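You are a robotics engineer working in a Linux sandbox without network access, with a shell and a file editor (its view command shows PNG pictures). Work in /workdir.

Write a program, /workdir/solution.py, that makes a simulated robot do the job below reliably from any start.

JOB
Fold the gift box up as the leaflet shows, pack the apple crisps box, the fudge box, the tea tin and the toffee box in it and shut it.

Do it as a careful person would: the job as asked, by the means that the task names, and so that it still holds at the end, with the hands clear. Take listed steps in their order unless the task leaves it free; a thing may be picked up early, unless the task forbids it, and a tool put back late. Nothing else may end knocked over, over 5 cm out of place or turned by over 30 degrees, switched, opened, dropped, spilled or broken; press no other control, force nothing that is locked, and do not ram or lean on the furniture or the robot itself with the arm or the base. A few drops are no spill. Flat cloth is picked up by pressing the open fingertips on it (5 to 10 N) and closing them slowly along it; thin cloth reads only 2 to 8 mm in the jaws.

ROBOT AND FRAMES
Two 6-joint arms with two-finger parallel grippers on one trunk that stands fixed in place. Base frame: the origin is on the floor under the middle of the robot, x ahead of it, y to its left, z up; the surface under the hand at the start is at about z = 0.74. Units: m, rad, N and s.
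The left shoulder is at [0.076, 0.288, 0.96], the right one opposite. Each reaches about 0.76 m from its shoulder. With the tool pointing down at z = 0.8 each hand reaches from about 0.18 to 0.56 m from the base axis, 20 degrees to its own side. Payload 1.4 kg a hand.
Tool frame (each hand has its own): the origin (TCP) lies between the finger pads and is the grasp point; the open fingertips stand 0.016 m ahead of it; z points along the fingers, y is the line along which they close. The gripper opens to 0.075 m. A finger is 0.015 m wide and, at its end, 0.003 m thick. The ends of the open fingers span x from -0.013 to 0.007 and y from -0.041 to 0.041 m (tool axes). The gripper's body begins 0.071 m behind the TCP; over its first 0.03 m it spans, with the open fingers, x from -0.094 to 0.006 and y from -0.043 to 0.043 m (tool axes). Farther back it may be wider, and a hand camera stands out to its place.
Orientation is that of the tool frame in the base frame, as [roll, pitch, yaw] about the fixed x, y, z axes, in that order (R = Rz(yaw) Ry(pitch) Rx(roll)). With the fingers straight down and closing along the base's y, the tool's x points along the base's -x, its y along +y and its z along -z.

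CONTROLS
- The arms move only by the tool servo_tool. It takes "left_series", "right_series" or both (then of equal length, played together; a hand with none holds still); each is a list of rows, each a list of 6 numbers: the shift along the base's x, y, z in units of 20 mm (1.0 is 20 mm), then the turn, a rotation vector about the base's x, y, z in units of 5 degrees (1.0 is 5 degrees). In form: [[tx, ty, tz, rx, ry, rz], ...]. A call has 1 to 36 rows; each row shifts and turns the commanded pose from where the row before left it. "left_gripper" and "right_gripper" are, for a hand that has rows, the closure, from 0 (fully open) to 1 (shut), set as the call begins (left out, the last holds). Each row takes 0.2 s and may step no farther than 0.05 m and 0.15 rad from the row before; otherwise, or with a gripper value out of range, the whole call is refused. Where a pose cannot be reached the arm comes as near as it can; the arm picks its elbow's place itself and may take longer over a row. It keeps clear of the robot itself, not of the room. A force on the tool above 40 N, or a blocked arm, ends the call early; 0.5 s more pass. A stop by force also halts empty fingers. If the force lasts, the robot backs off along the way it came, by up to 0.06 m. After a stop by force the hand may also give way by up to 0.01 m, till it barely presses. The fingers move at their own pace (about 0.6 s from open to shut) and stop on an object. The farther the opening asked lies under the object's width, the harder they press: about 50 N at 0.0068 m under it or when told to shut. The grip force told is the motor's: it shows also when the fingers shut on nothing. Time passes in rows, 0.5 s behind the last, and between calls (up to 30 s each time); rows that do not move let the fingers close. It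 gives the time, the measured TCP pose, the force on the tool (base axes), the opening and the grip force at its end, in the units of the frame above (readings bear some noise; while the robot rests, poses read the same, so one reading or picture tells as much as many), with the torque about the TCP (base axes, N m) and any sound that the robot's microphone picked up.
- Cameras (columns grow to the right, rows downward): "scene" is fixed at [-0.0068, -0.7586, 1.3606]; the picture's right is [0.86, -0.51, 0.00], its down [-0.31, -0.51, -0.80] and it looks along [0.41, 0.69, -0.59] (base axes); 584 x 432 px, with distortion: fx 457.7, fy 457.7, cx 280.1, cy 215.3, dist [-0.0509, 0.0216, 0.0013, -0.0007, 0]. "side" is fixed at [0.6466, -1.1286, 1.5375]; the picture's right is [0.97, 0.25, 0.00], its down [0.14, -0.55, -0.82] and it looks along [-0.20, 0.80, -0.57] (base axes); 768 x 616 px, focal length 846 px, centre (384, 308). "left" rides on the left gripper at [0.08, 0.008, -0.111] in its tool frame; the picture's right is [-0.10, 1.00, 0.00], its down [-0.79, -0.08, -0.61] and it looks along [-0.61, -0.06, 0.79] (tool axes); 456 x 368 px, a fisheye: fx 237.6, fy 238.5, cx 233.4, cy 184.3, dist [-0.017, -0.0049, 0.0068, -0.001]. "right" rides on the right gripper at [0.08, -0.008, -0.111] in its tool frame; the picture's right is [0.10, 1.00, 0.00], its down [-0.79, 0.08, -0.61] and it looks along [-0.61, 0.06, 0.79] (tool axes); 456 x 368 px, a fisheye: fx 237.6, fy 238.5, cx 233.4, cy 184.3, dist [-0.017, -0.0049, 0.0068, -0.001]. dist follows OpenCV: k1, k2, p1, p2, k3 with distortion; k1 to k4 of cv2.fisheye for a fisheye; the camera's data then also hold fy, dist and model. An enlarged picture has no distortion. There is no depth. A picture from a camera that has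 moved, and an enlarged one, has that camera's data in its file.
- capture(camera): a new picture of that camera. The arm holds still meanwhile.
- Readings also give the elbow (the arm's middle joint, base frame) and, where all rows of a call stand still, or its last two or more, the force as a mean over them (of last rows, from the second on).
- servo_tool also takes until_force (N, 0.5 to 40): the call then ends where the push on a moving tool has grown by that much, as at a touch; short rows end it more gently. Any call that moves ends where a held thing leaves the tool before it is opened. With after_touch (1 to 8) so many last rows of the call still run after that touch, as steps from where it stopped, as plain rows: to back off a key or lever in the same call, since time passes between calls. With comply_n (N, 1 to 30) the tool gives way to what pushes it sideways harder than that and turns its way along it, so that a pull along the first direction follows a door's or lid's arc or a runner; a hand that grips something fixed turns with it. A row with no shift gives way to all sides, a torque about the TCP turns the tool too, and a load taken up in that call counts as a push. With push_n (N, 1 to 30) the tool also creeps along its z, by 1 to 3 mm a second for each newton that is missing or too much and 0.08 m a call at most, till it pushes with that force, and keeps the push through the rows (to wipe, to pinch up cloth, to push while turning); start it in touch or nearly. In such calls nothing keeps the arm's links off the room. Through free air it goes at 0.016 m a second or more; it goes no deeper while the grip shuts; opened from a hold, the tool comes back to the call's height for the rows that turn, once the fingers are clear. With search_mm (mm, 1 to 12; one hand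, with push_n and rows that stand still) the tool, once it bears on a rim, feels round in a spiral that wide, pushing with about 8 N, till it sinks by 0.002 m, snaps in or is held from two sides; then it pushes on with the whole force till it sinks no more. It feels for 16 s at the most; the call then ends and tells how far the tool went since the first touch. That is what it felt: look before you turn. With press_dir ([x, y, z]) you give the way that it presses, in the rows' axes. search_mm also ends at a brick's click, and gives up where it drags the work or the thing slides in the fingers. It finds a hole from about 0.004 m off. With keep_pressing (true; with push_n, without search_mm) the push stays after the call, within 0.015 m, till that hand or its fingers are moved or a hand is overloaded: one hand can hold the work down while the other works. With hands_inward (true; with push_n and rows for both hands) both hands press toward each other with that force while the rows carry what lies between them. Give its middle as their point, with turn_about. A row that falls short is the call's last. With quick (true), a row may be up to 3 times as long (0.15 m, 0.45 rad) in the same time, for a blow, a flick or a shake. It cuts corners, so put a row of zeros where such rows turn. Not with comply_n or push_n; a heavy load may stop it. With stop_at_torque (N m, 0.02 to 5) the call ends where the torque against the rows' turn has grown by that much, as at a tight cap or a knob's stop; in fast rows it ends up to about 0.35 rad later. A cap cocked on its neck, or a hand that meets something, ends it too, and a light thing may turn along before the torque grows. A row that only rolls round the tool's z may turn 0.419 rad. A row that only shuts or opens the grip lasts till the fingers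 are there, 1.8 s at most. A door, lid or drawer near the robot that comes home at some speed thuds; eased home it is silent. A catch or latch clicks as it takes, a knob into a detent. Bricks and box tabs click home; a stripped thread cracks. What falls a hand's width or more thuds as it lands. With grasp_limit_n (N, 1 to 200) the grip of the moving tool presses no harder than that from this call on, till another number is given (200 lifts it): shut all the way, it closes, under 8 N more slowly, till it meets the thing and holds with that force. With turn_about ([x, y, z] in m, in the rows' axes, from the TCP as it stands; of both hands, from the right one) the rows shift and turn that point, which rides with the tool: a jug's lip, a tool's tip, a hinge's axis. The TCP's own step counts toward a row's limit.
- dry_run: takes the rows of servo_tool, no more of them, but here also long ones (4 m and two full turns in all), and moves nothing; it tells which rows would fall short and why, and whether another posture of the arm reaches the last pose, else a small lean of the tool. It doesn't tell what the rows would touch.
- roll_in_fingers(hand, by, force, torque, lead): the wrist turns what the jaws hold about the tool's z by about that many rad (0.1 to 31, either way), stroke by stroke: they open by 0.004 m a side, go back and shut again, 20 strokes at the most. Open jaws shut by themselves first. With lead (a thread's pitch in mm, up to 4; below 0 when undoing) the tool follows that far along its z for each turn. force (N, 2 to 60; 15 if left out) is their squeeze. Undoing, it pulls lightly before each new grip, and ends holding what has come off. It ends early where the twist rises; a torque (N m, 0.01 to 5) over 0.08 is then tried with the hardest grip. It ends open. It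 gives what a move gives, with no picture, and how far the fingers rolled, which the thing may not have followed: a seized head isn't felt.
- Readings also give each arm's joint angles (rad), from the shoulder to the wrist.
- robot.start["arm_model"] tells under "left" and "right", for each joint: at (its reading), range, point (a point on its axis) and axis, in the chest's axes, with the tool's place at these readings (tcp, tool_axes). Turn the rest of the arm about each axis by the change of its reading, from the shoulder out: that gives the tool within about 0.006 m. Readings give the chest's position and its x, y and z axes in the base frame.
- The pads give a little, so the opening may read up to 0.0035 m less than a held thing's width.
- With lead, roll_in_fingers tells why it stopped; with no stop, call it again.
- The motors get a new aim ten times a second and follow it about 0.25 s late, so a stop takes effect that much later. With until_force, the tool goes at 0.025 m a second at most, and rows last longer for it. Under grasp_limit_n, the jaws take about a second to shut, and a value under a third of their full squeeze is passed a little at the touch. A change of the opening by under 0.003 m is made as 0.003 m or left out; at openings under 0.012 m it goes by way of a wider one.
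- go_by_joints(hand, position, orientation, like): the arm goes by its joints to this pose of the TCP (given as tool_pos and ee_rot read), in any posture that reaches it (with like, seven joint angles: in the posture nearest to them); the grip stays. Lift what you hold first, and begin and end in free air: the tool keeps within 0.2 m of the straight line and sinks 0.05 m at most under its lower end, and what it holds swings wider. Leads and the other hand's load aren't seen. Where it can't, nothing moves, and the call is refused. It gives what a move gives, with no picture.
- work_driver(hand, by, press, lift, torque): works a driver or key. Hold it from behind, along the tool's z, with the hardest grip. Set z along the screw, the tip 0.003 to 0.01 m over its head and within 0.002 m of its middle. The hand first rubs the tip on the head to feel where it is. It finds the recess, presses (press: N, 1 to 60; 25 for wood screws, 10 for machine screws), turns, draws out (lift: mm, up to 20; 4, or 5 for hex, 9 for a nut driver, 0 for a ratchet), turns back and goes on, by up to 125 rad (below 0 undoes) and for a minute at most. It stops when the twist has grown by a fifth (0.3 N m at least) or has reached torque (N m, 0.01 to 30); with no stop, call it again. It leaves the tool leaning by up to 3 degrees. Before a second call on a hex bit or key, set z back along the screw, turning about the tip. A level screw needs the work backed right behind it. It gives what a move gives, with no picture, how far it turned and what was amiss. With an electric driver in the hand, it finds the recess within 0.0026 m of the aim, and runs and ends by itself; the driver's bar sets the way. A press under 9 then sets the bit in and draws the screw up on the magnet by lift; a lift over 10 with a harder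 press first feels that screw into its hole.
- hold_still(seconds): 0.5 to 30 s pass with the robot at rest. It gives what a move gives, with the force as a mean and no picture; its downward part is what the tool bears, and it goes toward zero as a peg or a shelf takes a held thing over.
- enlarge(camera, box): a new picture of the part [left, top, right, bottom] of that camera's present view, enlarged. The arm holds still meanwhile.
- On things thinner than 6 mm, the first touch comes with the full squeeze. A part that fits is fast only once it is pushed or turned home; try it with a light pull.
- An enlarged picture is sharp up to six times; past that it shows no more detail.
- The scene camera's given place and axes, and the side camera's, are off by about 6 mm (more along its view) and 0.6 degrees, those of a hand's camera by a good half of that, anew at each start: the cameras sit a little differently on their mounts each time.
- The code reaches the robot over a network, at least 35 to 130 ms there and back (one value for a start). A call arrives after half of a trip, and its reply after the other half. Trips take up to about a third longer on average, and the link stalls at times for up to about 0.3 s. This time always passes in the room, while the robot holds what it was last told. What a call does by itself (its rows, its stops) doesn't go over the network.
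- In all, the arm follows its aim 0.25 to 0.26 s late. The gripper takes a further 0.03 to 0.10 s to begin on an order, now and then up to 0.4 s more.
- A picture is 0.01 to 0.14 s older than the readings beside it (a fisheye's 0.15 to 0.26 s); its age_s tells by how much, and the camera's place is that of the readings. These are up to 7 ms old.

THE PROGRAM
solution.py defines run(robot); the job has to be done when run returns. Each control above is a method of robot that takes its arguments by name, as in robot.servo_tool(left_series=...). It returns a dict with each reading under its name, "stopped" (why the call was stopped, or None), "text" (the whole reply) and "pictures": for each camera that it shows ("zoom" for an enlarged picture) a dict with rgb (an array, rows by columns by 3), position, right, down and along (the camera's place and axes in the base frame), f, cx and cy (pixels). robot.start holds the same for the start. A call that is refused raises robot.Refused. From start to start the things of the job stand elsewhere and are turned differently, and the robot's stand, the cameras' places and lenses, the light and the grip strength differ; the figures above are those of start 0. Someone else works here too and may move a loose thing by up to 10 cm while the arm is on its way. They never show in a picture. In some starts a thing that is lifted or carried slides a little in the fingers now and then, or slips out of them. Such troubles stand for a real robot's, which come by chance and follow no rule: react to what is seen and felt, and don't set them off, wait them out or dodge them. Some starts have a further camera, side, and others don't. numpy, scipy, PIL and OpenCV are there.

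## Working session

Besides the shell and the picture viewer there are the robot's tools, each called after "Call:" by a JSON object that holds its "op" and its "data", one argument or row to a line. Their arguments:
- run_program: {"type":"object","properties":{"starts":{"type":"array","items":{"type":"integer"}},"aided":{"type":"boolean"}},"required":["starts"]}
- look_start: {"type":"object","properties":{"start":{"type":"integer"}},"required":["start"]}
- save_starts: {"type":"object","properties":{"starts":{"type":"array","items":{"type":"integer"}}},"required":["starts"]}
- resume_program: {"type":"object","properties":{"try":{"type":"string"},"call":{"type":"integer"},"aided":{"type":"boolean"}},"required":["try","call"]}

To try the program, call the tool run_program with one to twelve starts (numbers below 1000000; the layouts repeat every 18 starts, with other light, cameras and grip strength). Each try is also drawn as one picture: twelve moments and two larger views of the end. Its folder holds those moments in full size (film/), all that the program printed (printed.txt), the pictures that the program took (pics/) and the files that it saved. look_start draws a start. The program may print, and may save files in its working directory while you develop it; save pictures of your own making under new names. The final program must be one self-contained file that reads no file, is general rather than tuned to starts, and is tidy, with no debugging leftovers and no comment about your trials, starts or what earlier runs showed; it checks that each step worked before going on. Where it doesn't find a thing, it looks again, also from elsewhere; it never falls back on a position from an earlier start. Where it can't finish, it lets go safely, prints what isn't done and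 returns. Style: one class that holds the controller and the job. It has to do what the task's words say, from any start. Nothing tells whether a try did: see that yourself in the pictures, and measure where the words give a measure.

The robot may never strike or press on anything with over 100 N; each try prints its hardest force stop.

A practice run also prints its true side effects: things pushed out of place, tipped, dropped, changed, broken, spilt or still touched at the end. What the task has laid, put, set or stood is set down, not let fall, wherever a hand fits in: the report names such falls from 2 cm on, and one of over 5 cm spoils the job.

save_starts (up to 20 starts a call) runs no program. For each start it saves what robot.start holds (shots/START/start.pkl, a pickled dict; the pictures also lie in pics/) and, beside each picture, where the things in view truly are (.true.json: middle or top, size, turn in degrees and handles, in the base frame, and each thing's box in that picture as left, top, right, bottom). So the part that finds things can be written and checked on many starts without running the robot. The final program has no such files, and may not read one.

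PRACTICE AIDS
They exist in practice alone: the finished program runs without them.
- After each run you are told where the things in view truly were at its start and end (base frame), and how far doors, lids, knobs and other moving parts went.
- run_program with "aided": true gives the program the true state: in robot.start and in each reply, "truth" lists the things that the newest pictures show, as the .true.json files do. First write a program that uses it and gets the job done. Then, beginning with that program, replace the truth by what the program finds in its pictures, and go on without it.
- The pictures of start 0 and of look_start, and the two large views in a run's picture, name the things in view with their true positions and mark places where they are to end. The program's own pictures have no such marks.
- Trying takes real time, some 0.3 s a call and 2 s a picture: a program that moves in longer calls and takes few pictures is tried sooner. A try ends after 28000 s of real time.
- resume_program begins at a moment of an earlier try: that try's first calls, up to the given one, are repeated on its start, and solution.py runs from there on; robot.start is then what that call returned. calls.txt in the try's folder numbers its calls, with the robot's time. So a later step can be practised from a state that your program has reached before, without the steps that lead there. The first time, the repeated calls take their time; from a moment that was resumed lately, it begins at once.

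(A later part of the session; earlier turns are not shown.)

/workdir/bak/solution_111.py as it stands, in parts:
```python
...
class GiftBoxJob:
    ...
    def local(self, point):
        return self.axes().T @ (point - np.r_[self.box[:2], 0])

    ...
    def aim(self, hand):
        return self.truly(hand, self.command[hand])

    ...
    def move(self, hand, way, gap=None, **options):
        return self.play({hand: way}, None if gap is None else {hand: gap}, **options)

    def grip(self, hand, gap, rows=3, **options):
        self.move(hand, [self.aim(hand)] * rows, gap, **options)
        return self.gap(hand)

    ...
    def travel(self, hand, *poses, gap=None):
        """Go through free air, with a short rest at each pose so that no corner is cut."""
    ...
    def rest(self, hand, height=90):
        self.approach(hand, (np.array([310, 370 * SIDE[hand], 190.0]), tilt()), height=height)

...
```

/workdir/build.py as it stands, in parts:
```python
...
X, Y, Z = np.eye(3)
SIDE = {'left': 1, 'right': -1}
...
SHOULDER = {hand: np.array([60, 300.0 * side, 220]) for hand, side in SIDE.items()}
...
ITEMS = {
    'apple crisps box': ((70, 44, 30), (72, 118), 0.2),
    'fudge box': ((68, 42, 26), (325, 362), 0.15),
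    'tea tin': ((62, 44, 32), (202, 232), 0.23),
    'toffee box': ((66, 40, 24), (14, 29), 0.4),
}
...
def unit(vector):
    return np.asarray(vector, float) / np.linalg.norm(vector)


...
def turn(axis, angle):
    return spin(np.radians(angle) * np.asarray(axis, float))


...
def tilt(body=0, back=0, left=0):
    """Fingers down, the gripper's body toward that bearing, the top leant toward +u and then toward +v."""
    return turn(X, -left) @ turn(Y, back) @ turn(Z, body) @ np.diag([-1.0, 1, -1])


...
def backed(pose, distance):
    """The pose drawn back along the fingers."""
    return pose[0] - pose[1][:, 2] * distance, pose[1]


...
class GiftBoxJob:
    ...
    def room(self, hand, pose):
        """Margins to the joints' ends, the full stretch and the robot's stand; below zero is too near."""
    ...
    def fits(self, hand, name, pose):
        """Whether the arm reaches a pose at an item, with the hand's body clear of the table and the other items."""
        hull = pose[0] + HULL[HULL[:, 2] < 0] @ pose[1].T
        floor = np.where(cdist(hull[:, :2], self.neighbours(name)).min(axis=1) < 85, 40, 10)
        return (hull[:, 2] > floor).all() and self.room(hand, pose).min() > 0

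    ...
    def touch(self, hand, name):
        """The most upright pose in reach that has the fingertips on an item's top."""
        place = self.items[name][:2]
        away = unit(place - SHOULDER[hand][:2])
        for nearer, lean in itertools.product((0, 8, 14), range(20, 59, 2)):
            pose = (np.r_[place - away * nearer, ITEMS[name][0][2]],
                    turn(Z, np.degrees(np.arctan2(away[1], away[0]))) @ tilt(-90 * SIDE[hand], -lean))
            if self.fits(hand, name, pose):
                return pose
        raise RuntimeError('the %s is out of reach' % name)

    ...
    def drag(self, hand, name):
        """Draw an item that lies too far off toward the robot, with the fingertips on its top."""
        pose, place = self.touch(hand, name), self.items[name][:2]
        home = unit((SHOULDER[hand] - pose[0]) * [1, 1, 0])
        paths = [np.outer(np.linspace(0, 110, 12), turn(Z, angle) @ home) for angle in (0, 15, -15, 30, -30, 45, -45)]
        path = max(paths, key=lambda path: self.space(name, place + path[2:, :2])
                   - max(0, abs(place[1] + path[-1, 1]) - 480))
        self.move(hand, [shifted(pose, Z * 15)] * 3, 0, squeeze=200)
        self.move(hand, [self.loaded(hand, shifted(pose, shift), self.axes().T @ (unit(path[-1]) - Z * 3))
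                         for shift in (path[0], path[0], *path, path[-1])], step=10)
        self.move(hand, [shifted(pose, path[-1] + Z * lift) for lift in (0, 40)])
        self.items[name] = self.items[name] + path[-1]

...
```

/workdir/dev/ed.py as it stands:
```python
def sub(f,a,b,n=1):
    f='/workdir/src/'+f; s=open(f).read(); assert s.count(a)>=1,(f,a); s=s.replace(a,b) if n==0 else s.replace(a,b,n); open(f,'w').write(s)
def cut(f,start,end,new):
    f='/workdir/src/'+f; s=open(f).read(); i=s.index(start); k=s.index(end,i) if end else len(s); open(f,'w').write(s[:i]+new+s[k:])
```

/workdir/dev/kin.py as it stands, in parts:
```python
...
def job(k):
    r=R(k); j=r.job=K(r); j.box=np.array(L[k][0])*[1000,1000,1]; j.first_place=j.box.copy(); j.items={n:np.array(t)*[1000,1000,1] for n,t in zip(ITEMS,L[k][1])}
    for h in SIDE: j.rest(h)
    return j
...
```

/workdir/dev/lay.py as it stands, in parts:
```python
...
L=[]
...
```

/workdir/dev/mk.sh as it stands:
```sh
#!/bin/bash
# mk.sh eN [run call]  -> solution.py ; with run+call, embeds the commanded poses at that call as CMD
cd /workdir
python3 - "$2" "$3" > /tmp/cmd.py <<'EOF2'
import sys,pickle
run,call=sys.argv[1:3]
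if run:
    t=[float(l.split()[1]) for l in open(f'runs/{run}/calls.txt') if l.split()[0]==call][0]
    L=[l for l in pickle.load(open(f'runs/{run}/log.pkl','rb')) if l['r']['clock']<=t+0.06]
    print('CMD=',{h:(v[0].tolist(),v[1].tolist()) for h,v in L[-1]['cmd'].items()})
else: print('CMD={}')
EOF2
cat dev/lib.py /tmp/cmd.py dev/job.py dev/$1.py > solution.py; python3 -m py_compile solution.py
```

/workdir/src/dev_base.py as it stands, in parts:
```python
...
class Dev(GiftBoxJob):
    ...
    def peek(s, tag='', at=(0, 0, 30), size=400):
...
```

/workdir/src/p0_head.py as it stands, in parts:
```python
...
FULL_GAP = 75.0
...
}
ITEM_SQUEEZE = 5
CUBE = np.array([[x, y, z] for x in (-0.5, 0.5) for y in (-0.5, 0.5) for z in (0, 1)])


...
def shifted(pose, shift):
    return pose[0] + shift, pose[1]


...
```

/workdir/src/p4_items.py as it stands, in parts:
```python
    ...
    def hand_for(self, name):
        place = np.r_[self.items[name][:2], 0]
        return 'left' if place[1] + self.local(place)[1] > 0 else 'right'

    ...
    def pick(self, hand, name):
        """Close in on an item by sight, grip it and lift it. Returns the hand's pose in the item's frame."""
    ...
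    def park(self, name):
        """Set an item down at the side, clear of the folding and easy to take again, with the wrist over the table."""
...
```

```bash
cd /workdir && cat src/p7_pack.py src/p8_run.py; cat runs/111_start53/printed.txt | tail; cat dev/kin.py | head -60
```

```text
    # ---------------------------------------------------------------- packing

    def over_box(self, hand):
        """A pose from which the hand's camera looks into the box."""
        return self.at([-35, 60 * SIDE[hand], 135], tilt(-90 * SIDE[hand], -10))

    def beside_box(self, hand):
        return shifted(self.over_box(hand), self.axes() @ Y * 250 * SIDE[hand])

    def share_seen(self, view, name, centre):
        """How much of the picture round a point of the box has an item's colour."""
        points = centre + np.mgrid[-24:25:3, -36:37:3, 0:1].reshape(3, -1).T
        pixels = self.project(view, self.eye(view), points @ self.axes().T + self.world([0, 0, 0]))
        return self.sample(np.float32(self.coloured(view, name)), pixels).mean()

    def stow(self, hand, name, u, v, lean):
        """Take an item and set it down in the box, its length along v. Returns whether it got there."""
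        side, (_, width, height) = SIDE[hand], ITEMS[name][0]
        offset, tool = self.pick(hand, name)
        heading = turn(Y, lean) @ turn(Z, -90 * side * np.sign(-tool[0, 0]))

        def pose(lift, ahead=0, across=v):
            base = np.array([u - ahead, across, CARD + width / 2 * abs(sin(lean)) + lift])
            return self.at(base + heading @ offset, heading @ tool)

        self.travel(hand, pose(45, u + 30, 300 * side))
        if self.holds(hand, name):
            self.travel(hand, pose(75, u + 30, 200 * side), pose(75, max(0, u - 20)))
        if not self.holds(hand, name):
            return False
        for slack in 14, 16, 22:
            self.settle(hand, pose(66, max(0, u - 27)))
            self.move(hand, [pose(35, max(0, u - 32)), pose(10), pose(-1), pose(-1)], step=12)
            #D self.peek('set down'); self.tell('down', hand)
            if (self.pose(hand)[0] - pose(0)[0])[2] < slack:
                break
            self.travel(hand, pose(75, max(0, u - 20)))
            self.locate(hand)
        else:
            raise RuntimeError('the %s did not go into the box' % name)
        self.grip(hand, width + 7)
        self.move(hand, [backed(self.aim(hand), 95)], step=20)
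        return True

    def pack_items(self):
        """Two rows of two. The row by the lid comes first, with the hand leant away from the lid."""
        taken = []
        for hand in SIDE:
            self.approach(hand, self.beside_box(hand), FULL_GAP, height=100)
        self.travel('left', self.over_box('left'))
        self.locate('left')
        self.travel('left', self.beside_box('left'))
        for index, name in enumerate(ITEMS):
            u, lean = (35, -18) if index < 2 else (-21, -5)
            for _ in range(4):
                hand = self.hand_for(name)
                near = SIDE[hand] if index % 2 == 0 else -np.sign(taken[-1])
                v = near * (45 if near == SIDE[hand] else 33)
                stowed = self.stow(hand, name, u, v, lean)
                self.travel(hand, self.over_box(hand), gap=FULL_GAP)
                self.locate(hand)
                seen = self.share_seen(self.look(hand), name, np.array([u, v, ITEMS[name][0][2]]))
                #D print('  seen', name, seen); self.peek('packed')
                self.travel(hand, self.beside_box(hand))
                if stowed or seen > 0.1:
                    break
                self.scout(name)
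            else:
                raise RuntimeError('the %s could not be packed' % name)
            taken.append(v)

    # ---------------------------------------------------------------- the lid

    def wing_pose(self, hand, wing, lid=0, away=(0, 0, 0)):
        """The jaws round the hand's own wing, with the wing and the lid folded so far."""
        crease = LID_CREASE + Y * 92.5 * SIDE[hand]
        pose = self.at(crease + [-44, 0, 83] + np.multiply(away, [1, SIDE[hand], 1]), tilt(0, -26))
        return self.hinged(self.hinged(pose, crease, Z * SIDE[hand], wing - 90), LID_CREASE, -Y, lid)

    def fold_wings(self):
        """Both hands fold the wings in and bring the lid down by them till they dip into the box."""
        for hand in SIDE:
            for _ in range(3):
                self.travel(hand, self.beside_box(hand), gap=FULL_GAP)
                self.travel(hand, backed(self.wing_pose(hand, 0), 90))
                self.locate(hand, loose=['lid'])
                pose = self.wing_pose(hand, 0, self.folds['lid'] + self.folds['back'] - 90)
                self.move(hand, [backed(pose, 50)] * 2, 40, step=25)
                self.settle(hand, pose)
                if 1.3 < self.grip(hand, 0, rows=4, squeeze=200) < 5:
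                    break
                self.move(hand, [pose, pose, backed(pose, 90)], 40)
            else:
                raise RuntimeError('a wing was missed')
        origin, ways = self.box, {hand: [] for hand in SIDE}
        for share in np.linspace(0, 1, 17):
            self.box = origin + (np.array([435, 0, 0]) - origin) * share
            for hand, way in ways.items():
                way.append(self.wing_pose(hand, 94 * share))
        for hand, way in ways.items():
            way += way[-1:] + [self.loaded(hand, self.wing_pose(hand, 94, lid), -Z * 2, -Y * 0.15)
                               for lid in (*range(4, 51, 4), 51, 51)]
        self.require(self.play(ways) and min(map(self.gap, SIDE)) > 1.3, 'the wings could not be folded')
        self.folds.update({'lid': 50, ('wing', 1): 90, ('wing', -1): 90})
        #D self.peek('wings')

    def leave_wing(self, hand):
        self.move(hand, [self.wing_pose(hand, 92, 51)] * 3, 10)
        self.move(hand, [self.wing_pose(hand, 92, 51, away) for away in
                         ((0, 0, 14), (-2, 0, 27), (-2, 0, 27), (-2, 30, 28), (0, 70, 28))])

    def hook(self, slope, out=0):
        """The left fingers under the flap, which rises from the lid's crease at this slope."""
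        u, _, z = LID_CREASE + 141 * (Z * sin(slope) - X * cos(slope))
        return self.abreast('left', [66 + out, z - 12], 54, u=u, back=-18)

    def lift_lid(self):
        """Raise a lid that has sunk with its flap outside the box."""
        self.approach('left', self.hook(20, 110), FULL_GAP, height=110)
        self.locate('left', loose=['lid'], maybe=[{'flap': 0}, {'flap': 55}])
        self.travel('left', self.hook(4, 80), gap=0)
        self.move('left', [self.hook(4)] * 2 + [self.hook(slope) for slope in (*range(8, 45, 4), 44, 44)], step=12)
        self.folds['lid'] = 48
        #D self.peek('lid lifted')

    def on_lid(self, lid, flap):
        """Two points of the box's frame at one distance from the flap's crease: on the flap and on the lid."""
        def along(angle):
            return Z * cos(angle) - X * sin(angle)

        crease = LID_CREASE + [0, -55, 2.5] + LID_LENGTH * along(lid)
        return (crease + 36 * along(lid + flap) + 1.5 * along(lid + flap - 90),
                crease - 36 * along(lid) + 1.5 * along(lid - 90))

    def tuck_flap(self, first, farther):
        """The right hand folds the flap between its fingertips, while the left keeps the lid from sinking.

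        The left fingers lie over the side wall and under the wing's corner, or so much farther under it."""
        def prop(out, lift=0, force=0):
            point = [85 - farther / 2, 63 + lift] + out * arc(36)
            return self.abreast('left', point, 54, 0, (0, -force), u=farther - 49, back=-18)

        def tool(lean):
            return turn(Y, -lean) @ tilt(90, 0, -22)

        def one(lid, flap, force):
            return self.press('right', self.on_lid(lid, flap)[0], tool(2), -Z * force, fingertip(tool(2), -X, 64))

        def both(lid, flap, force):
            return self.press('right', sum(self.on_lid(lid, flap)) / 2, tool(lid + flap / 2 - 90), -Z * force)

        def rear(lid, lean, gap, force):
            return self.press('right', self.on_lid(lid, 0)[1], tool(lean), -Z * force, fingertip(tool(lean), X, gap))

        self.travel('right', shifted(one(54, 0, 0), Z * 40 - Y * 125), gap=FULL_GAP)
        self.locate('right', loose=['lid'])
        self.travel('right', shifted(one(36, 0, 0), Z * 15 - Y * 60), shifted(one(36, 0, 0), Z * 15), gap=64)
        self.move('right', [one(lid, 0, 0) for lid in (38, 42, 46)] + [one(49, 0, 1.5)] * 2, step=12)
        #D self.peek('lid held')
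        if first:
            self.leave_wing('left')
        else:
            self.move('left', [self.hook(36), self.hook(36, 80)])
        seen_from_right = self.box
        self.travel('left', prop(90), gap=FULL_GAP)
        self.locate('left', loose=['lid'])
        self.move('left', [prop(60, 4)] * 3, 0, step=25)
        self.move('left', [prop(20, 4), prop(0, 4), prop(0, 4)] + [prop(0, 0, 10)] * 2, step=12)
        way_out, self.box = [prop(0, 2), prop(70)], seen_from_right
        #D self.peek('propped'); self.tell('at', 'left')
        self.move('right', [one(54, flap, 5) for flap in (0, 15, 30, 45, 60, 60)], step=12)
        for flap in (72, 86, 100, 112, 121):
            self.move('right', [both(54, flap, 7)] * 3, np.linalg.norm(np.subtract(*self.on_lid(54, flap))), step=12)
        #D self.peek('flap')
        self.move('right', [both(54, flap, 3)] * 2)
        self.move('left', way_out, step=20)
        self.move('right', [both(lid, flap, 4) for lid in (60, 60, 66, 66, 72, 72)], step=8)
        #D self.peek('carried')
        self.move('right', [rear(73, 25, 40, 4)])
        self.move('right', [rear(75, 10, 60, 4)] * 2, 60)
        self.move('right', [rear(lid, 10, 60, 4) for lid in (80, 85, 90)] + [rear(90, 10, 60, 10)] * 3)
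        self.move('right', [rear(90, 10, 60, 0), shifted(rear(90, 10, 60, 0), Z * 80)], step=20)
        #D self.peek('shut')

    def shut_lid(self):
        self.fold_wings()
        self.leave_wing('right')
        self.move('right', [shifted(self.aim('right'), [0, -20, 60])], step=30)
        for attempt, farther in enumerate((0, 4, 8, 12, 0)):
            if attempt:
                self.lift_lid()
            self.tuck_flap(attempt == 0, farther)
            self.rest('left', height=110)
            self.approach('right', self.at([0, -190, 110], tilt(90, -5, -25)), FULL_GAP, height=110)
            self.folds.update(lid=88, flap=88)
            self.locate('right', loose=['lid'], maybe=[{'lid': 70, 'flap': flap} for flap in (0, 55)])
            if self.folds['lid'] > 80:
                return self.rest('right', height=110)
        raise RuntimeError('the lid did not stay shut')

    # ---------------------------------------------------------------- the job

    def withdraw(self):
        """Set down an item that is still held, open both hands and lift them clear."""
        for hand in SIDE:
            try:
                if 30 < self.gap(hand) < 60 and self.reply[hand + '_grip_force'] > 2:
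                    tip, tool = self.pose(hand)
                    self.move(hand, [(tip * [1, 1, 0] + Z * 12, tool)], step=10)
                self.move(hand, [self.pose(hand)] * 3, min(self.gap(hand) + 20, FULL_GAP))
                self.move(hand, [self.raised(self.aim(hand), 150)])
            except self.robot.Refused as refusal:
                print('The %s hand could not be drawn back: %s' % (hand, refusal))

    def run(self):
        steps = [('find the blank and the items', self.survey),
                 ('set the items aside', self.clear_table),
                 ('fold the back ears', self.back_ears),
                 ('fold the back wall', self.back_wall),
                 ('fold the front wall', self.front_wall),
                 ('fold the front ears', self.front_ears),
                 ('crease the side walls', self.prepare_sides),
                 ('roll and latch the side walls', self.roll_sides),
                 ('pack the items', self.pack_items),
                 ('shut the lid', self.shut_lid)]
        for index, (_, step) in enumerate(steps):
            try:
                step()
            except (RuntimeError, self.robot.Refused) as trouble:
                self.withdraw()
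                print('Stopped: %s. Not done: %s.' % (trouble, ', '.join(what for what, _ in steps[index:])))
                return
        print('The box is folded, packed and shut.')


def run(robot):
    GiftBoxJob(robot).run()
Stopped: the toffee box is out of reach. Not done: pack the items, shut the lid.
"""kinematic dry run: no contact, no vision. usage: kin.py layout step..."""
import sys,pickle,re,traceback; sys.path[:0]=['/workdir','/workdir/dev']
import numpy as np
from build import *
from lay import L
NAMES=['fing','fwide','palm','motor','cam','stick','W','J5','J5b','link4','fore']; RAD=np.array([8,8,10,29,17,10,35,42,30,35,35])
def cloud(h,pose,gap):
    seg=np.linspace; P,ax,(p,R)=GiftBoxJob.links(h,GiftBoxJob.solve(h,pose)[0]); t=lambda v:p+(np.array(v)-[0,0,16])@R.T; y=gap/2
    parts=[t(np.r_[seg([0,y,10],[0,y+12,-60],5),seg([0,-y,10],[0,-y-12,-60],5)]),t(np.r_[seg([-15,y+3,-15],[-80,y+12,-60],5),seg([-15,-y-3,-15],[-80,-y-12,-60],5)]),
      t([[x,y,-78] for x in(-83,-57,-31,-5) for y in(-32,0,32)]),t(seg([-44,0,-100],[-44,0,-150],3)),t([[80,y,z] for y in(-8,8) for z in(-111,-125)]),t(seg([0,0,-115],[60,0,-120],4)),
      [P[4]],seg(P[4],P[4]-ax[4]*60,3)[1:],seg(P[4],P[4]+ax[4]*30,2)[1:],seg(P[4],P[3],3)[1:],seg(P[3],P[2],8)[1:]]
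    return np.concatenate(parts),np.concatenate([[i]*len(x) for i,x in enumerate(parts)])
class R:
    class Refused(Exception): pass
    def __init__(s,k):
        s.start=pickle.load(open(f'/workdir/shots/{k}/start.pkl','rb')); s.r={a:b for a,b in s.start.items() if a!='pictures'}; s.t=0; s.n=0
    def servo_tool(s,**k):
        s.n+=1; j=s.job; n=max(len(k.get(h+'_series',[])) for h in SIDE); s.t+=n*.2+.5; worst=(999,); hit=(999,); low=0
        for h in SIDE:
            if h+'_gripper' in k: s.r[h+'_opening']=max((1-k[h+'_gripper'])*.075,s.card(h)/1000)
        where=' '.join(f.name+':%d'%f.lineno for f in traceback.extract_stack() if 'build' in f.filename and f.name not in('play','move','travel','grip'))
        for i in range(n):
            for h in SIDE:
                if h+'_series' in k:
                    row=np.array(k[h+'_series'][i])
                    if np.linalg.norm(row[:3])*20>50 or np.radians(np.linalg.norm(row[3:])*5)>.15: print('ROW TOO LONG',where,row.round(1))
                    s.r[h+'_tool_pos']=np.array(s.r[h+'_tool_pos'])+row[:3]*.02; s.r[h+'_ee_rot']=(Rotation.from_rotvec(np.radians(row[3:]*5))*Rotation.from_euler('xyz',s.r[h+'_ee_rot'])).as_euler('xyz')
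            j.reply=s.r; C={h:cloud(h,j.reading(h),s.r[h+'_opening']*1000) for h in SIDE}
            (a,ia),(b,ib)=C.values(); d=np.linalg.norm(a[:,None]-b[None],axis=2)-RAD[ia][:,None]-RAD[ib][None]; x,y=np.unravel_index(d.argmin(),d.shape); worst=min(worst,(round(d.min()),NAMES[ia[x]],NAMES[ib[y]],i))
            if j.folds.get('back',0)>15 and 'swing' not in where:
                pts=j.placed(j.frames(j.box,j.folds),RIM_HALF,RIM); sel=np.isin(RIM_HALF%len(PANELS),[3,4,5]); pts=pts[sel]
                for h in SIDE:
                    if h+'_series' in k:
                        a,ia=C[h]; d=np.linalg.norm(a[:,None]-pts[None],axis=2).min(1)-RAD[ia]; hit=min(hit,(round(d.min()),h,NAMES[ia[d.argmin()]],i))
            low=min([low]+[j.room(h,j.reading(h)).min() for h in SIDE])
        if worst[0]<s.lim: print('  arms',worst,where)
        if hit[0]<3: print('  lid',hit,where)
        if low<-.035: print('  room %.2f'%low,where)
        if j.leant[0]>s.lean: print('  leant %.0f'%j.leant[0],j.leant[1],where)
        j.leant=(0,''); return dict(s.r,stopped=None,text='click')
    def card(s,h):
        st=[f.name for f in traceback.extract_stack()]
        return 7 if 'tuck_front_ear' in st else 9 if 'roll_sides' in st else 43 if 'pick' in st or 'stow' in st else 2.3
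    def go_by_joints(s,**k): return dict(s.r,stopped=None,text='')
    lim=45; lean=7
class K(GiftBoxJob):
    leant=(0,'')
    def locate(s,*a,loose=(),maybe=()):
        s.robot.t+=.5
        for k in loose: s.folds.setdefault(k,0)
    def share_seen(s,*a): return 1
    def look(s,c): return None
    def follow(s,h): pass
    def loaded(s,h,p,*a,**k): return super().loaded(h,p,*a,**k) if 'L' in sys.argv else s.reachable(h,p)
    def sight(s,n,v): return .02
    def reachable(s,h,p):
        q=super().reachable(h,p); s.leant=max(s.leant,(np.degrees(np.linalg.norm(between(p[1],q[1]))),h)); return q
def job(k):
    r=R(k); j=r.job=K(r); j.box=np.array(L[k][0])*[1000,1000,1]; j.first_place=j.box.copy(); j.items={n:np.array(t)*[1000,1000,1] for n,t in zip(ITEMS,L[k][1])}
    for h in SIDE: j.rest(h)
```

```bash
cd /workdir && cat src/mk.sh src/dev_base.py; wc src/dev_more.py; cat src/dev_more.py | head -80
```

```text
#!/bin/bash
# usage: mk.sh                     -> final solution.py
#        mk.sh "steps" [run call]  -> dev solution.py running these steps (python tuple text), optionally from a saved state
cd /workdir
cat src/p[0-9]*_*.py > build.py
python3 - "$@" <<'PY'
import sys,base64,ast,re
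s=open('build.py').read(); a=sys.argv[1:]
if a:
    d=open('src/dev_base.py').read()
    if len(a)>1:
        import pickle
        S={[r['clock'] for n,_,r in pickle.load(open(f'runs/{run}/log.pkl','rb')) if n<=int(c) and 'clock' in r][-1]:base64.b64encode(open(f'runs/{run}/state_{c}.pkl','rb').read()) for run,c in zip(a[1::2],a[2::2])}
        d=d.replace('STATE = None','STATE = %r'%S)
    s=re.sub(r'^(\s*)#D ',r'\1',s,flags=re.M)
    s+=d+open('src/dev_more.py').read()+'\n\ndef run(robot):\n    Dev(robot).go(%s)\n'%a[0]
else: s=re.sub(r'^\s*#D .*\n','',s,flags=re.M)
ast.parse(s); open('solution.py','w').write(s)
PY
python3 -m pyflakes build.py 2>/dev/null


# ======================================================================== DEV ONLY
import pickle, base64, traceback
STATE = None  # STATE_HERE


class Counter:
    def __init__(s, robot, n=0):
        s._r, s.n, s.start, s.Refused, s.log = robot, n, robot.start, robot.Refused, []

    truth = []

    def __getattr__(s, name):
        def call(**k):
            s.n += 1
            if s.n == 800: raise RuntimeError('dev limit')
            try:
                r = getattr(s._r, name)(**k)
            except s.Refused as e:
                print('  !! refused', s.n, name, str(e)[:200])
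                raise
            if r.get('stopped') or 'out of reach' in r['text']:
                print('  !! call', s.n, name, r.get('stopped'), [l[:260] for l in r['text'].split('\n') if 'out of reach' in l][:1])
            if 'truth' in r: s.truth = r['truth'] or s.truth
            s.log.append((s.n, name, {a: b for a, b in r.items() if a != 'pictures'}))
            return r
        return call


KEEP = 'errors scene_error command adrift box first_place folds items ears gauge cams anchor'.split()


class Dev(GiftBoxJob):
    verbose = True

    def __init__(s, robot):
        st = pickle.loads(base64.b64decode(STATE[min(STATE, key=lambda c: abs(c - robot.start['clock']))])) if STATE else {}
        super().__init__(Counter(robot, st.pop('n', 0)))
        s.gauge = None
        s.cams = {c: {k: (v.shape if k == 'rgb' else v) for k, v in p.items()} for c, p in robot.start['pictures'].items()}
        s.__dict__.update(st)
        if st: pickle.dump(dict(st, n=s.robot.n), open('state_%d.pkl' % s.robot.n, 'wb'))

    def mark(s, tag):
        print('== %s  call %d  t=%.0f' % (tag, s.robot.n, s.reply['clock']))
        pickle.dump(dict({k: getattr(s, k) for k in KEEP}, n=s.robot.n), open('state_%d.pkl' % s.robot.n, 'wb'))
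        pickle.dump(s.robot.log, open('log.pkl', 'wb'))

    def truth(s, r=None):
        return {t['name'].replace('gift box ', ''): t for t in s.robot.truth}

    def true_box(s, T):
        b = T['gift box']
        p = np.array([b['centre'][0] * 1000, b['centre'][1] * 1000, (b['yaw'] + 270) % 360 - 180])
        if s.gauge is None:
            s.gauge = p.copy(), s.box.copy()
        a, e = s.gauge
        return np.r_[e[:2] + turn(Z, e[2] - a[2])[:2, :2] @ (p - a)[:2], p[2] + e[2] - a[2]]

    def angles(s, T):
        ab = lambda n: ''.join(w[0] for w in n.split()) if n != 'lid' else n
        return ' '.join(sorted('%s=%.0f' % (ab(k), t['now']) for k, t in T.items() if 'now' in t and abs(t['now']) > 1.5))

    def peek(s, tag='', at=(0, 0, 30), size=400):
        cam = 'side' if 'side' in s.cams else 'scene'
        c = s.cams[cam]
        d = (s.world(at) + TABLE) / 1000 - c['position']
        z = d @ c['along']
        H, W = c['rgb'][:2]
        x, y, w = c['cx'] + c['f'] * (d @ c['right']) / z, c['cy'] + c['f'] * (d @ c['down']) / z, c['f'] * size / 2000 / z
        r = s.robot.enlarge(camera=cam, box=[int(max(0, x - w)), int(max(0, y - w * H / W)), int(min(W, x + w)), int(min(H, y + w * H / W))])
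        T = s.truth(r)
        print('  [%d] %s: %s' % (s.robot.n, tag, s.angles(T)), *(['| err %.0f %.0f %.1f' % tuple(s.true_box(T) - s.box), 'tilt', T['gift box']['tilt']] if 'gift box' in T else []),
              'gaps %.1f %.1f' % (s.gap('left'), s.gap('right')))
        cv2.imwrite('peek_%03d.jpg' % s.robot.n, list(r['pictures'].values())[0]['rgb'][..., ::-1])

    def tell(s, tag, hand, part=(0, 0, 0)):
        print('    %s %s tip' % (tag, hand[0]), np.round(s.tip(hand, part), 1), 'F', np.round(s.axes().T @ s.reply[hand + '_wrist_force'], 1), 'gap %.1f' % s.gap(hand))

    def survey(s):
        super().survey()
        s.gauge = None
        s.peek('surveyed')

    def adjust(s, views):
        m = super().adjust(views)
        print('  adjust', len(views), np.round(s.box, 1), np.round(m, 1))
        return m

    def report(s, views, f, loose):
        sd = np.sqrt(np.diag(f[4]))
        T = s.truth()
        print('  [%d] fit' % s.robot.n, ''.join(v['camera'][0] for v in views), 'n', f[3], '%.0f %.0f %.1f' % tuple(f[0]), 'moved %.0f %.0f %.1f' % tuple(f[0] - s.box),
              ' '.join('%s=%.0f(%.0f)' % (k if type(k) is str else k[0] + '%+d' % k[1], f[1][k], e) for k, e in zip(loose, sd[3:])),
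              *(['| err %.1f %.1f %.1f' % tuple(s.true_box(T) - f[0]), s.angles(T)] if 'gift box' in T else []))
        for v, e in zip(views, f[2]):
            im = np.ascontiguousarray(v['rgb'].copy())
            fr = s.frames(f[0], f[1])
            for pts, col in ((s.project(v, e, s.placed(fr, RIM_HALF, RIM))[::2], (255, 0, 255)), (s.edges(v, e, fr, 3)[3], (0, 255, 0))):
                for q in pts:
                    if abs(q).max() < 2000:
                        cv2.circle(im, (int(q[0] + .5), int(q[1] + .5)), 0, col, -1)
            cv2.imwrite('fit_%03d_%s.png' % (s.robot.n, v['camera']), im[..., ::-1])
        pickle.dump(([{k: x for k, x in v.items() if k not in ('colour', 'vivid', 'light', 'tint')} for v in views], s.box, s.folds, loose), open('views_%03d.pkl' % s.robot.n, 'wb'))

    def sight(s, name, views):
        m = super().sight(name, views)
        T = s.truth().get(name)
        print('  [%d] sight %s misfit %.3f' % (s.robot.n, name, m), np.round(s.items.get(name, 0)), *(['true', T['centre'], T['yaw'], T['tilt']] if T else []), 'gaps %.1f %.1f' % (s.gap('left'), s.gap('right')))
        return m

    def go(s, *steps):
        try:
            for step in steps:
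                name, *args = (step,) if type(step) is str else step
                getattr(s, name)(*args)
                s.mark(step)
        except Exception:
            print(traceback.format_exc()[-500:])
            pickle.dump(s.robot.log, open('log.pkl', 'wb'))
            s.peek('failed')
        print('\n' * 2500)  # QUIET: keeps the tail of the reply empty

 14  69 569 src/dev_more.py

    def eyeshot(s, tag, hand='right', part=(0, 0, 0), w=45):
        v = s.look(hand)
        tip, tool = s.pose(hand)
        x, y = s.project(v, s.eye(v), tip + tool @ np.asarray(part, float))
        r = s.robot.enlarge(camera=hand, box=[int(x - w), int(y - w * .8), int(x + w), int(y + w * .8)])
        print('  [%d] eye %s' % (s.robot.n, tag), s.angles(s.truth()))
        s.tell('pad', hand, part)
        cv2.imwrite('eye_%03d.jpg' % s.robot.n, list(r['pictures'].values())[0]['rgb'][..., ::-1])

    feeble = False

    def weaken(s):
        s.feeble = True
```

```bash
cd /workdir && tail -32 runs/111_start53/calls.txt | cut -c1-220; ls runs/111_start53/pics | tail -8; cat src/p3_survey.py
```

```text
501 902.5 s servo_tool
502 903.9 s servo_tool
503 904.6 s servo_tool
504 908.6 s servo_tool
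505 910.5 s servo_tool
506 911.6 s hold_still
507 911.6 s capture
508 912.9 s servo_tool
509 914.6 s servo_tool
510 917.4 s servo_tool
511 918.3 s servo_tool
512 919.1 s servo_tool
513 919.8 s servo_tool
514 922.0 s servo_tool
515 923.3 s servo_tool
516 924.9 s servo_tool
517 926.0 s servo_tool
518 927.0 s hold_still
519 927.1 s capture
520 928.3 s hold_still
521 928.3 s capture
522 930.7 s servo_tool
523 933.3 s servo_tool
524 934.3 s hold_still
525 934.4 s capture
526 936.6 s servo_tool
527 937.6 s hold_still
528 937.6 s capture
529 938.9 s servo_tool
530 939.9 s servo_tool
531 941.0 s servo_tool
532 943.0 s servo_tool
571_right.json
571_right.png
573_right.json
573_right.png
578_right.json
578_right.png
581_right.json
581_right.png

    # ---------------------------------------------------------------- getting about and looking round

    @staticmethod
    def raised(pose, height):
        """The pose, lifted till all of the hand is above that height."""
        return shifted(pose, Z * max(0, height - (pose[0] + HULL @ pose[1].T)[:, 2].min()))

    def approach(self, hand, pose, gap=None, height=90):
        """Go up, across above the height, and down to a pose in free air."""
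        self.travel(hand, self.raised(self.aim(hand), height), self.raised(pose, height), pose, gap=gap)

    def rest(self, hand, height=90):
        self.approach(hand, (np.array([310, 370 * SIDE[hand], 190.0]), tilt()), height=height)

    def survey(self):
        """Find the blank, calibrate both arms and the cameras against it, and find the items."""
        views = [self.view(*shot) for shot in self.robot.start['pictures'].items()]
        self.box = self.search(views, np.arange(-48, 49, 3))
        for hand in SIDE:
            self.rest(hand)
        for _ in range(3):
            views = []
            for hand, side in SIDE.items():
                for body, back, left, height, u in CALIBRATION_POSES:
                    tool = tilt(body * side, back, left * side)
                    target = np.clip(self.world([u, 0, 0]), [0, -80, 0], [440, 80, 0])
                    tip = np.maximum(target + tool[:, 2] * height / tool[2, 2], [270, -np.inf, 0])
                    self.travel(hand, (tip, tool), gap=FULL_GAP)
                    views.append(self.look(hand))
                self.rest(hand)
            views = [view for view in views + [self.look('scene')] if self.resect(view)]
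            if len(views) > 18 and np.percentile(self.adjust(views), 85) < 4.5:
                break
            self.box = self.search([self.look(camera) for camera in ('scene', *SIDE)], np.arange(-60, 61, 3))
        else:
            raise RuntimeError('the blank was not found')
        self.first_place = self.box.copy()
        for name in ITEMS:
            if self.sight(name, views) > 0.1:
                self.scout(name)

    def locate(self, *cameras, loose=(), maybe=()):
        """Find the box anew, and the angles of the loose folds, from where these cameras now are.

        Other states that the folds may be in are tried as well."""
        def best(boxes):
            starts = [{**self.folds, **{key: self.folds.get(key, 0) + more for key in loose}}
                      for more in ((0, -14, 14, -28) if loose else (0,))] + [{**self.folds, **state} for state in maybe]
            return max((self.align(views, box, start, [10, 10, 4], [1, 0.003], loose)
                        for box in boxes for start in starts), key=lambda trial: trial[3])

        views = [self.look(camera) for camera in cameras]
        fit = best([self.box])
        if fit[3] < 85:
            views += [self.look(camera) for camera in ('scene', *SIDE) if camera not in cameras]
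            fit = best([self.box, self.search(views, self.box[2] + np.arange(-30, 31, 3))])
            self.require(fit[3] > 70, 'the box was lost from view')
        #D self.report(views, fit, loose)
        self.box, self.folds = fit[:2]

    def sight(self, name, views):
        """Note where an item shows best in these pictures. Returns the misfit."""
        place, misfit = min((self.spot(view, name) for view in views), key=lambda found: found[1])
        if misfit < 0.14:
            self.items[name] = place
        return misfit

    def scout(self, name):
        """Look for an item all over the table, from one place after another."""
        views = [self.look('scene')]
        for hand, side in SIDE.items():
            for x, y, body, back, left in ((330, 380, 0, 0, 0), (450, 380, 0, -30, 0), (360, 280, -75, -10, 25)):
                if self.sight(name, views) > 0.08:
                    pose = np.array([x, y * side, 230.0]), tilt(body * side, back, left * side)
                    self.approach(hand, pose, FULL_GAP)
                    views.append(self.look(hand))
            self.rest(hand)
        self.require(self.sight(name, views) < 0.14, 'the %s was not found' % name)
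```

```bash
cd /workdir && python3 - <<'E'
import sys; sys.path[:0]=['/workdir/dev']
from ed import *
sub('p4_items.py','''        """The most upright pose in reach that has the fingertips on an item's top."""
        place = self.items[name][:2]
        away = unit(place - SHOULDER[hand][:2])
        for nearer, lean in itertools.product((0, 8, 14), range(20, 59, 2)):
            pose = (np.r_[place - away * nearer, ITEMS[name][0][2]],
                    turn(Z, np.degrees(np.arctan2(away[1], away[0]))) @ tilt(-90 * SIDE[hand], -lean))
            if self.fits(hand, name, pose):
                return pose
''','''        """A pose with the fingertips on an item's top, leant toward the robot, or away where its stand is too near."""
        place = self.items[name][:2]
        for way in unit(SHOULDER[hand][:2] - place), X[:2]:
            heading = turn(Z, np.degrees(np.arctan(way[1] / way[0])))
            for inset, lean in itertools.product((0, 8, 14), range(20, 59, 2)):
                pose = (np.r_[place + way * inset, ITEMS[name][0][2]],
                        heading @ tilt(-90 * SIDE[hand], lean * np.sign(way[0])))
                if self.fits(hand, name, pose):
                    return pose
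''')
sub('p4_items.py','''        """Draw an item that lies too far off toward the robot, with the fingertips on its top."""
        pose, place = self.touch(hand, name), self.items[name][:2]
        home = unit((SHOULDER[hand] - pose[0]) * [1, 1, 0])
''','''        """Draw an item that lies too far off or too near to where it can be gripped, with the fingertips on its top."""
        pose, place = self.touch(hand, name), self.items[name][:2]
        home = unit(pose[1][:, 2] * [-1, -1, 0])
''')
E
cat src/p[0-9]*_*.py > build.py
cat > dev/near2.py <<'E'
"""where an item near the robot can be grasped or touched"""
import sys; sys.path[:0]=['/workdir','/workdir/dev']
from kin import *
from multiprocessing import Pool
j=job(17); N='toffee box'
def one(p):
    x,y=p
    j.items={k:np.array([900.,900+i*100,0]) for i,k in enumerate(ITEMS)}; j.items[N]=np.array([x,y,0],float)
    try: t=j.touch('right',N)
    except RuntimeError: return '   --   '
    lean=np.degrees(np.arccos(-t[1][2,2]))*np.sign(-t[1][0,2])
    ok=min(j.room('right',backed(t,d)).min() for d in (45,120))
    return '%3.0f/%2.0f%s'%(lean,np.linalg.norm(t[0][:2]-[x,y]),' !' if ok<0 else '  ')
xs=range(175,311,15); ys=range(-550,-99,50)
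with Pool(6) as p: R=np.reshape(p.map(one,[(x,y) for x in xs for y in ys]),(len(xs),-1))
print('   ',*['%8d'%y for y in ys])
for x,r in zip(xs,R): print(x,*r)
E
python3 dev/near2.py; python3 - <<'E'
import sys; sys.path[:0]=['/workdir/dev']
from lay import L
for k in range(18): print(k,L[k][0],[ (round(t[0],3),round(t[1],3)) for t in L[k][1]])
E
```

```text
        -550     -500     -450     -400     -350     -300     -250     -200     -150     -100
175    --       --       --       --       --       --       --       --       --       --   
190    --       --       --       --       --       --       --       --       --       --   
205  54/14 !  54/14 !  54/14 !  54/14 !  54/14 !  54/14 !  54/14 !  54/14 !  54/14 !  54/14 !
220  52/ 0 !  52/ 0 !  52/ 0 !  52/ 0 !  52/ 0 !  52/ 0 !  52/ 0 !  52/ 0 !  52/ 0 !  52/ 0 !
235  46/ 0 !  34/ 0 !  20/ 0    20/ 0    20/ 0    20/ 0    20/ 0    20/ 0    20/ 0    20/ 0  
250  44/ 0 !  30/ 0    20/ 0    20/ 0    20/ 0    20/ 0    20/ 0    20/ 0    20/ 0    20/ 0  
265 -20/ 0   -20/ 0 !  20/ 0    20/ 0    20/ 0    20/ 0    20/ 0    20/ 0    20/ 0    20/ 0  
280 -20/ 0   -20/ 0   -20/ 0 ! -20/ 0 ! -20/ 0 ! -20/ 0 !  20/ 0    20/ 0    20/ 0    20/ 0  
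295 -20/ 0   -20/ 0   -20/ 0   -20/ 0   -20/ 0   -20/ 0    20/ 0    20/ 0    20/ 0    20/ 0  
310 -20/ 0   -20/ 0   -20/ 0   -20/ 0   -20/ 0   -20/ 0   -20/ 0 ! -20/ 0 !  20/ 0    20/ 0  
0 (0.342, -0.112, 16.0) [(0.467, 0.264), (0.469, 0.147), (0.338, -0.477), (0.572, -0.274)]
1 (0.353, 0.136, -16.0) [(0.522, 0.425), (0.54, 0.287), (0.472, -0.351), (0.602, -0.275)]
2 (0.318, -0.043, 31.0) [(0.395, 0.31), (0.599, 0.378), (0.624, -0.303), (0.53, -0.193)]
3 (0.404, -0.202, 30.0) [(0.638, 0.273), (0.512, 0.107), (0.645, -0.379), (0.626, -0.567)]
4 (0.426, -0.054, 34.0) [(0.384, 0.227), (0.627, 0.295), (0.51, -0.407), (0.73, -0.201)]
5 (0.304, -0.066, -29.0) [(0.404, 0.214), (0.554, 0.044), (0.42, -0.559), (0.413, -0.341)]
6 (0.388, -0.132, 26.0) [(0.586, 0.159), (0.328, 0.277), (0.637, -0.442), (0.356, -0.412)]
7 (0.268, 0.026, 11.0) [(0.315, 0.445), (0.404, 0.326), (0.305, -0.29), (0.45, -0.153)]
8 (0.264, -0.056, 14.0) [(0.253, 0.288), (0.452, 0.18), (0.533, -0.336), (0.487, -0.254)]
9 (0.441, -0.057, 20.0) [(0.585, 0.253), (0.693, 0.158), (0.704, -0.42), (0.549, -0.362)]
10 (0.45, -0.113, 1.0) [(0.632, 0.336), (0.504, 0.205), (0.453, -0.414), (0.737, -0.493)]
11 (0.311, -0.088, -7.0) [(0.386, 0.217), (0.515, 0.294), (0.402, -0.431), (0.519, -0.364)]
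12 (0.255, 0.02, -5.0) [(0.466, 0.319), (0.405, 0.22), (0.362, -0.265), (0.541, -0.244)]
13 (0.403, -0.163, 21.0) [(0.571, 0.125), (0.545, 0.253), (0.561, -0.486), (0.579, -0.338)]
14 (0.27, 0.069, -13.0) [(0.262, 0.368), (0.443, 0.32), (0.549, -0.224), (0.375, -0.272)]
15 (0.427, 0.019, -9.0) [(0.644, 0.348), (0.605, 0.253), (0.444, -0.318), (0.575, -0.278)]
16 (0.248, 0.049, 21.0) [(0.44, 0.392), (0.281, 0.407), (0.544, -0.263), (0.259, -0.307)]
17 (0.305, 0.053, -4.0) [(0.312, 0.455), (0.474, 0.261), (0.39, -0.176), (0.351, -0.291)]
```

View /workdir/runs/111_start53/pics/581_right.png

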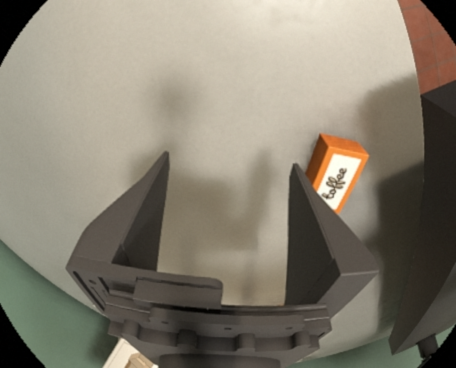

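```bash
cd /workdir && python3 - <<'E'
import sys; sys.path[:0]=['/workdir/dev']
from ed import *
sub('p4_items.py','''        for way in unit(SHOULDER[hand][:2] - place), X[:2]:
            heading = turn(Z, np.degrees(np.arctan(way[1] / way[0])))
            for inset, lean in itertools.product((0, 8, 14), range(20, 59, 2)):
                pose = (np.r_[place + way * inset, ITEMS[name][0][2]],
                        heading @ tilt(-90 * SIDE[hand], lean * np.sign(way[0])))
                if self.fits(hand, name, pose):
                    return pose
''','''        away = unit(place - SHOULDER[hand][:2])
        heading = turn(Z, np.degrees(np.arctan2(away[1], away[0])))
        options = [(place - away * inset, heading @ tilt(-90 * SIDE[hand], -lean))
                   for inset in (0, 8, 14) for lean in range(20, 59, 2)]
        options += [(place + [inset, 0], tilt(0, 20)) for inset in (0, 8, 14)]
        for point, tool in options:
            pose = np.r_[point, ITEMS[name][0][2]], tool
            if self.fits(hand, name, pose):
                return pose
''')
E
cat src/p[0-9]*_*.py > build.py; python3 dev/near2.py; ls runs/111_start53/pics | head; cat runs/111_start53/pics/581_right.json; grep -n "def view" -A22 src/p2_vision.py; grep -n "def look" -A14 src/p2_vision.py
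```

```text
        -550     -500     -450     -400     -350     -300     -250     -200     -150     -100
175    --       --       --       --       --       --       --       --       --       --   
190  20/ 8    20/ 8    20/ 8    20/ 8    20/ 8    20/ 8    20/ 8    20/ 8    20/ 8    20/ 8  
205  20/ 0    20/ 0    20/ 0    20/ 0    20/ 0    20/ 0    20/ 0    20/ 0    20/ 0    20/ 0  
220  20/ 0    20/ 0    20/ 0    20/ 0    20/ 0    20/ 0    20/ 0    20/ 0    20/ 0    20/ 0  
235  20/ 0    20/ 0    20/ 0    20/ 0    20/ 0    20/ 0    20/ 0    20/ 0    20/ 0    20/ 0  
250  20/ 0    20/ 0    20/ 0    20/ 0    20/ 0    20/ 0    20/ 0    20/ 0    20/ 0    20/ 0  
265 -20/ 0   -20/ 0 !  20/ 0    20/ 0    20/ 0    20/ 0    20/ 0    20/ 0    20/ 0    20/ 0  
280 -20/ 0   -20/ 0   -20/ 0 ! -20/ 0 ! -20/ 0 ! -20/ 0 !  20/ 0    20/ 0    20/ 0    20/ 0  
295 -20/ 0   -20/ 0   -20/ 0   -20/ 0   -20/ 0   -20/ 0    20/ 0    20/ 0    20/ 0    20/ 0  
310 -20/ 0   -20/ 0   -20/ 0   -20/ 0   -20/ 0   -20/ 0   -20/ 0 ! -20/ 0 !  20/ 0    20/ 0 !
000_left.json
000_left.png
000_right.json
000_right.png
000_scene.json
000_scene.png
000_side.json
000_side.png
009_left.json
009_left.png
{"position": [0.256, -0.5103, 0.9198], "right": [-0.8606, 0.5086, 0.0275], "down": [0.4188, 0.6759, 0.6065], "along": [0.2898, 0.5334, -0.7947], "f": 237.6, "cx": 233.4, "cy": 184.3, "fy": 238.5, "dist": [-0.017, -0.0049, 0.0068, -0.001], "model": "fisheye", "age_s": 0.205}8:    def view(self, camera, picture):
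9-        """A picture just taken, white-balanced, with the camera's place as the robot gives it."""
10-        view = dict(picture, camera=camera)
11-        place = np.array(view['position']) * 1000 - TABLE
12-        axes = np.array([view['right'], view['down'], view['along']]).T
13-        if camera in SIDE:
14-            tip, tool = view['reading'] = self.reading(camera)
15-            place, axes = tool.T @ (place - tip), tool.T @ axes
16-        view['mount'] = place, axes
17-        colour = cv2.GaussianBlur(view['rgb'].astype(np.float32), (0, 0), 0.7) + 8
18-        light = colour.mean(axis=2)
19-        grey = (colour.min(axis=2) > 0.75 * colour.max(axis=2)) & (light > 70) & (light < 245)
20-        white = np.median(colour[grey] / light[grey, None], axis=0) if grey.any() else np.float32(1)
21-        # The camera flattens highlights, which shifts the hue of a brightly lit thing.
22-        colour, vivid = colour / white, (colour + np.maximum(0, colour - 225) ** 2 / 14) / white
23-        rows, columns = np.indices(light.shape)
24-        if view.get('model') == 'fisheye':
25-            light[np.hypot(columns - view['cx'], rows - view['cy']) > view['f']] = 0
26-        view.update(colour=colour, vivid=vivid, light=light, tint=np.log(colour[..., 0] / colour[..., 2]))
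27-        return view
28-
29-    def eye(self, view, errors=None):
30-        """The true pose of the camera that took a picture."""
4:    def look(self, camera):
5-        self.reply = self.robot.hold_still(seconds=0.5)
6-        return self.view(camera, self.robot.capture(camera=camera)['pictures'][camera])
7-
8-    def view(self, camera, picture):
9-        """A picture just taken, white-balanced, with the camera's place as the robot gives it."""
10-        view = dict(picture, camera=camera)
11-        place = np.array(view['position']) * 1000 - TABLE
12-        axes = np.array([view['right'], view['down'], view['along']]).T
13-        if camera in SIDE:
14-            tip, tool = view['reading'] = self.reading(camera)
15-            place, axes = tool.T @ (place - tip), tool.T @ axes
16-        view['mount'] = place, axes
17-        colour = cv2.GaussianBlur(view['rgb'].astype(np.float32), (0, 0), 0.7) + 8
18-        light = colour.mean(axis=2)
```

```bash
cd /workdir && python3 - <<'E'
import sys; sys.path[:0]=['/workdir/dev']
from ed import *
sub('p4_items.py','''        away = unit(place - SHOULDER[hand][:2])
        heading = turn(Z, np.degrees(np.arctan2(away[1], away[0])))
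        options = [(place - away * inset, heading @ tilt(-90 * SIDE[hand], -lean))
                   for inset in (0, 8, 14) for lean in range(20, 59, 2)]
        options += [(place + [inset, 0], tilt(0, 20)) for inset in (0, 8, 14)]
        for point, tool in options:
            pose = np.r_[point, ITEMS[name][0][2]], tool
            if self.fits(hand, name, pose):
                return pose
''','''        away = unit(place - SHOULDER[hand][:2])
        for inset, lean in itertools.product((0, 8, 14), range(20, 59, 2)):
            if place[0] < NEAR_STAND:
                point, tool = place + [inset, 0], tilt(0, lean)
            else:
                point = place - away * inset
                tool = turn(Z, np.degrees(np.arctan2(away[1], away[0]))) @ tilt(-90 * SIDE[hand], -lean)
            pose = np.r_[point, ITEMS[name][0][2]], tool
            if self.fits(hand, name, pose):
                return pose
''')
sub('p4_items.py','''        """A pose with the fingertips on an item's top, leant toward the robot, or away where its stand is too near."""
''','''        """The most upright pose that has the fingertips on an item's top, leant the way it has to be drawn."""
''')
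sub('p0_head.py','''ITEM_SQUEEZE = 5
''','''ITEM_SQUEEZE = 5
NEAR_STAND = 330  # below this x an item that can't be gripped is drawn away from the robot, else toward it
''')
E
cat >> src/dev_more.py <<'E'

    blocked = False

    def grasp(s, hand, name):
        return None if s.blocked and s.items[name][0] < 262 else super().grasp(hand, name)

    def drag(s, hand, name):
        print('  drag', name, np.round(s.items[name]))
        super().drag(hand, name)
        s.peek('dragged', at=s.local(np.r_[s.items[name][:2], 0]))

    def near_test(s):
        for name, x, y in (('toffee box', 222, 380), ('apple crisps box', 228, 450), ('tea tin', 228, 250)):
            s.blocked = False
            hand = s.hand_for(name)
            offset, tool = s.pick(hand, name)
            best = []
            for h in range(0, 360, 10):
                place = np.array([x, y * SIDE[hand], h], float)
                pose = np.r_[place[:2], 0] + turn(Z, h) @ offset, turn(Z, h) @ tool
                best.append((s.room(hand, pose).min(), h, place, pose))
            m, _, place, pose = max(best, key=lambda b: b[0])
            print('  put', name, place, round(m, 3))
            s.travel(hand, shifted(pose, Z * 45 + X * 60), shifted(pose, Z * 45))
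            s.move(hand, [shifted(pose, Z * 10), shifted(pose, -Z), shifted(pose, -Z)])
            s.grip(hand, FULL_GAP)
            s.items[name] = place
            s.travel(hand, backed(s.aim(hand), 110), gap=FULL_GAP)
            s.blocked = True
            s.park(name)
            s.rest(hand)
E
bash src/mk.sh "'survey','near_test'"; python3 dev/near2.py
```

```text
        -550     -500     -450     -400     -350     -300     -250     -200     -150     -100
175    --       --       --       --       --       --       --       --       --       --   
190  20/ 8    20/ 8    20/ 8    20/ 8    20/ 8    20/ 8    20/ 8    20/ 8    20/ 8    20/ 8  
205  20/ 0    20/ 0    20/ 0    20/ 0    20/ 0    20/ 0    20/ 0    20/ 0    20/ 0    20/ 0  
220  20/ 0    20/ 0    20/ 0    20/ 0    20/ 0    20/ 0    20/ 0    20/ 0    20/ 0    20/ 0  
235  20/ 0    20/ 0    20/ 0    20/ 0    20/ 0    20/ 0    20/ 0    20/ 0    20/ 0    20/ 0  
250  20/ 0    20/ 0    20/ 0    20/ 0    20/ 0    20/ 0    20/ 0    20/ 0    20/ 0    20/ 0  
265  20/ 0    20/ 0    20/ 0    20/ 0    20/ 0    20/ 0    20/ 0    20/ 0    20/ 0    20/ 0  
280  20/ 0    20/ 0    20/ 0    20/ 0    20/ 0    20/ 0    20/ 0    20/ 0    20/ 0    20/ 0  
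295  20/ 0 !  20/ 0    20/ 0    20/ 0    20/ 0    20/ 0    20/ 0    20/ 0    20/ 0    20/ 0  
310  20/ 0 !  20/ 0 !  20/ 0    20/ 0    20/ 0    20/ 0    20/ 0    20/ 0    20/ 0    20/ 0 !
```

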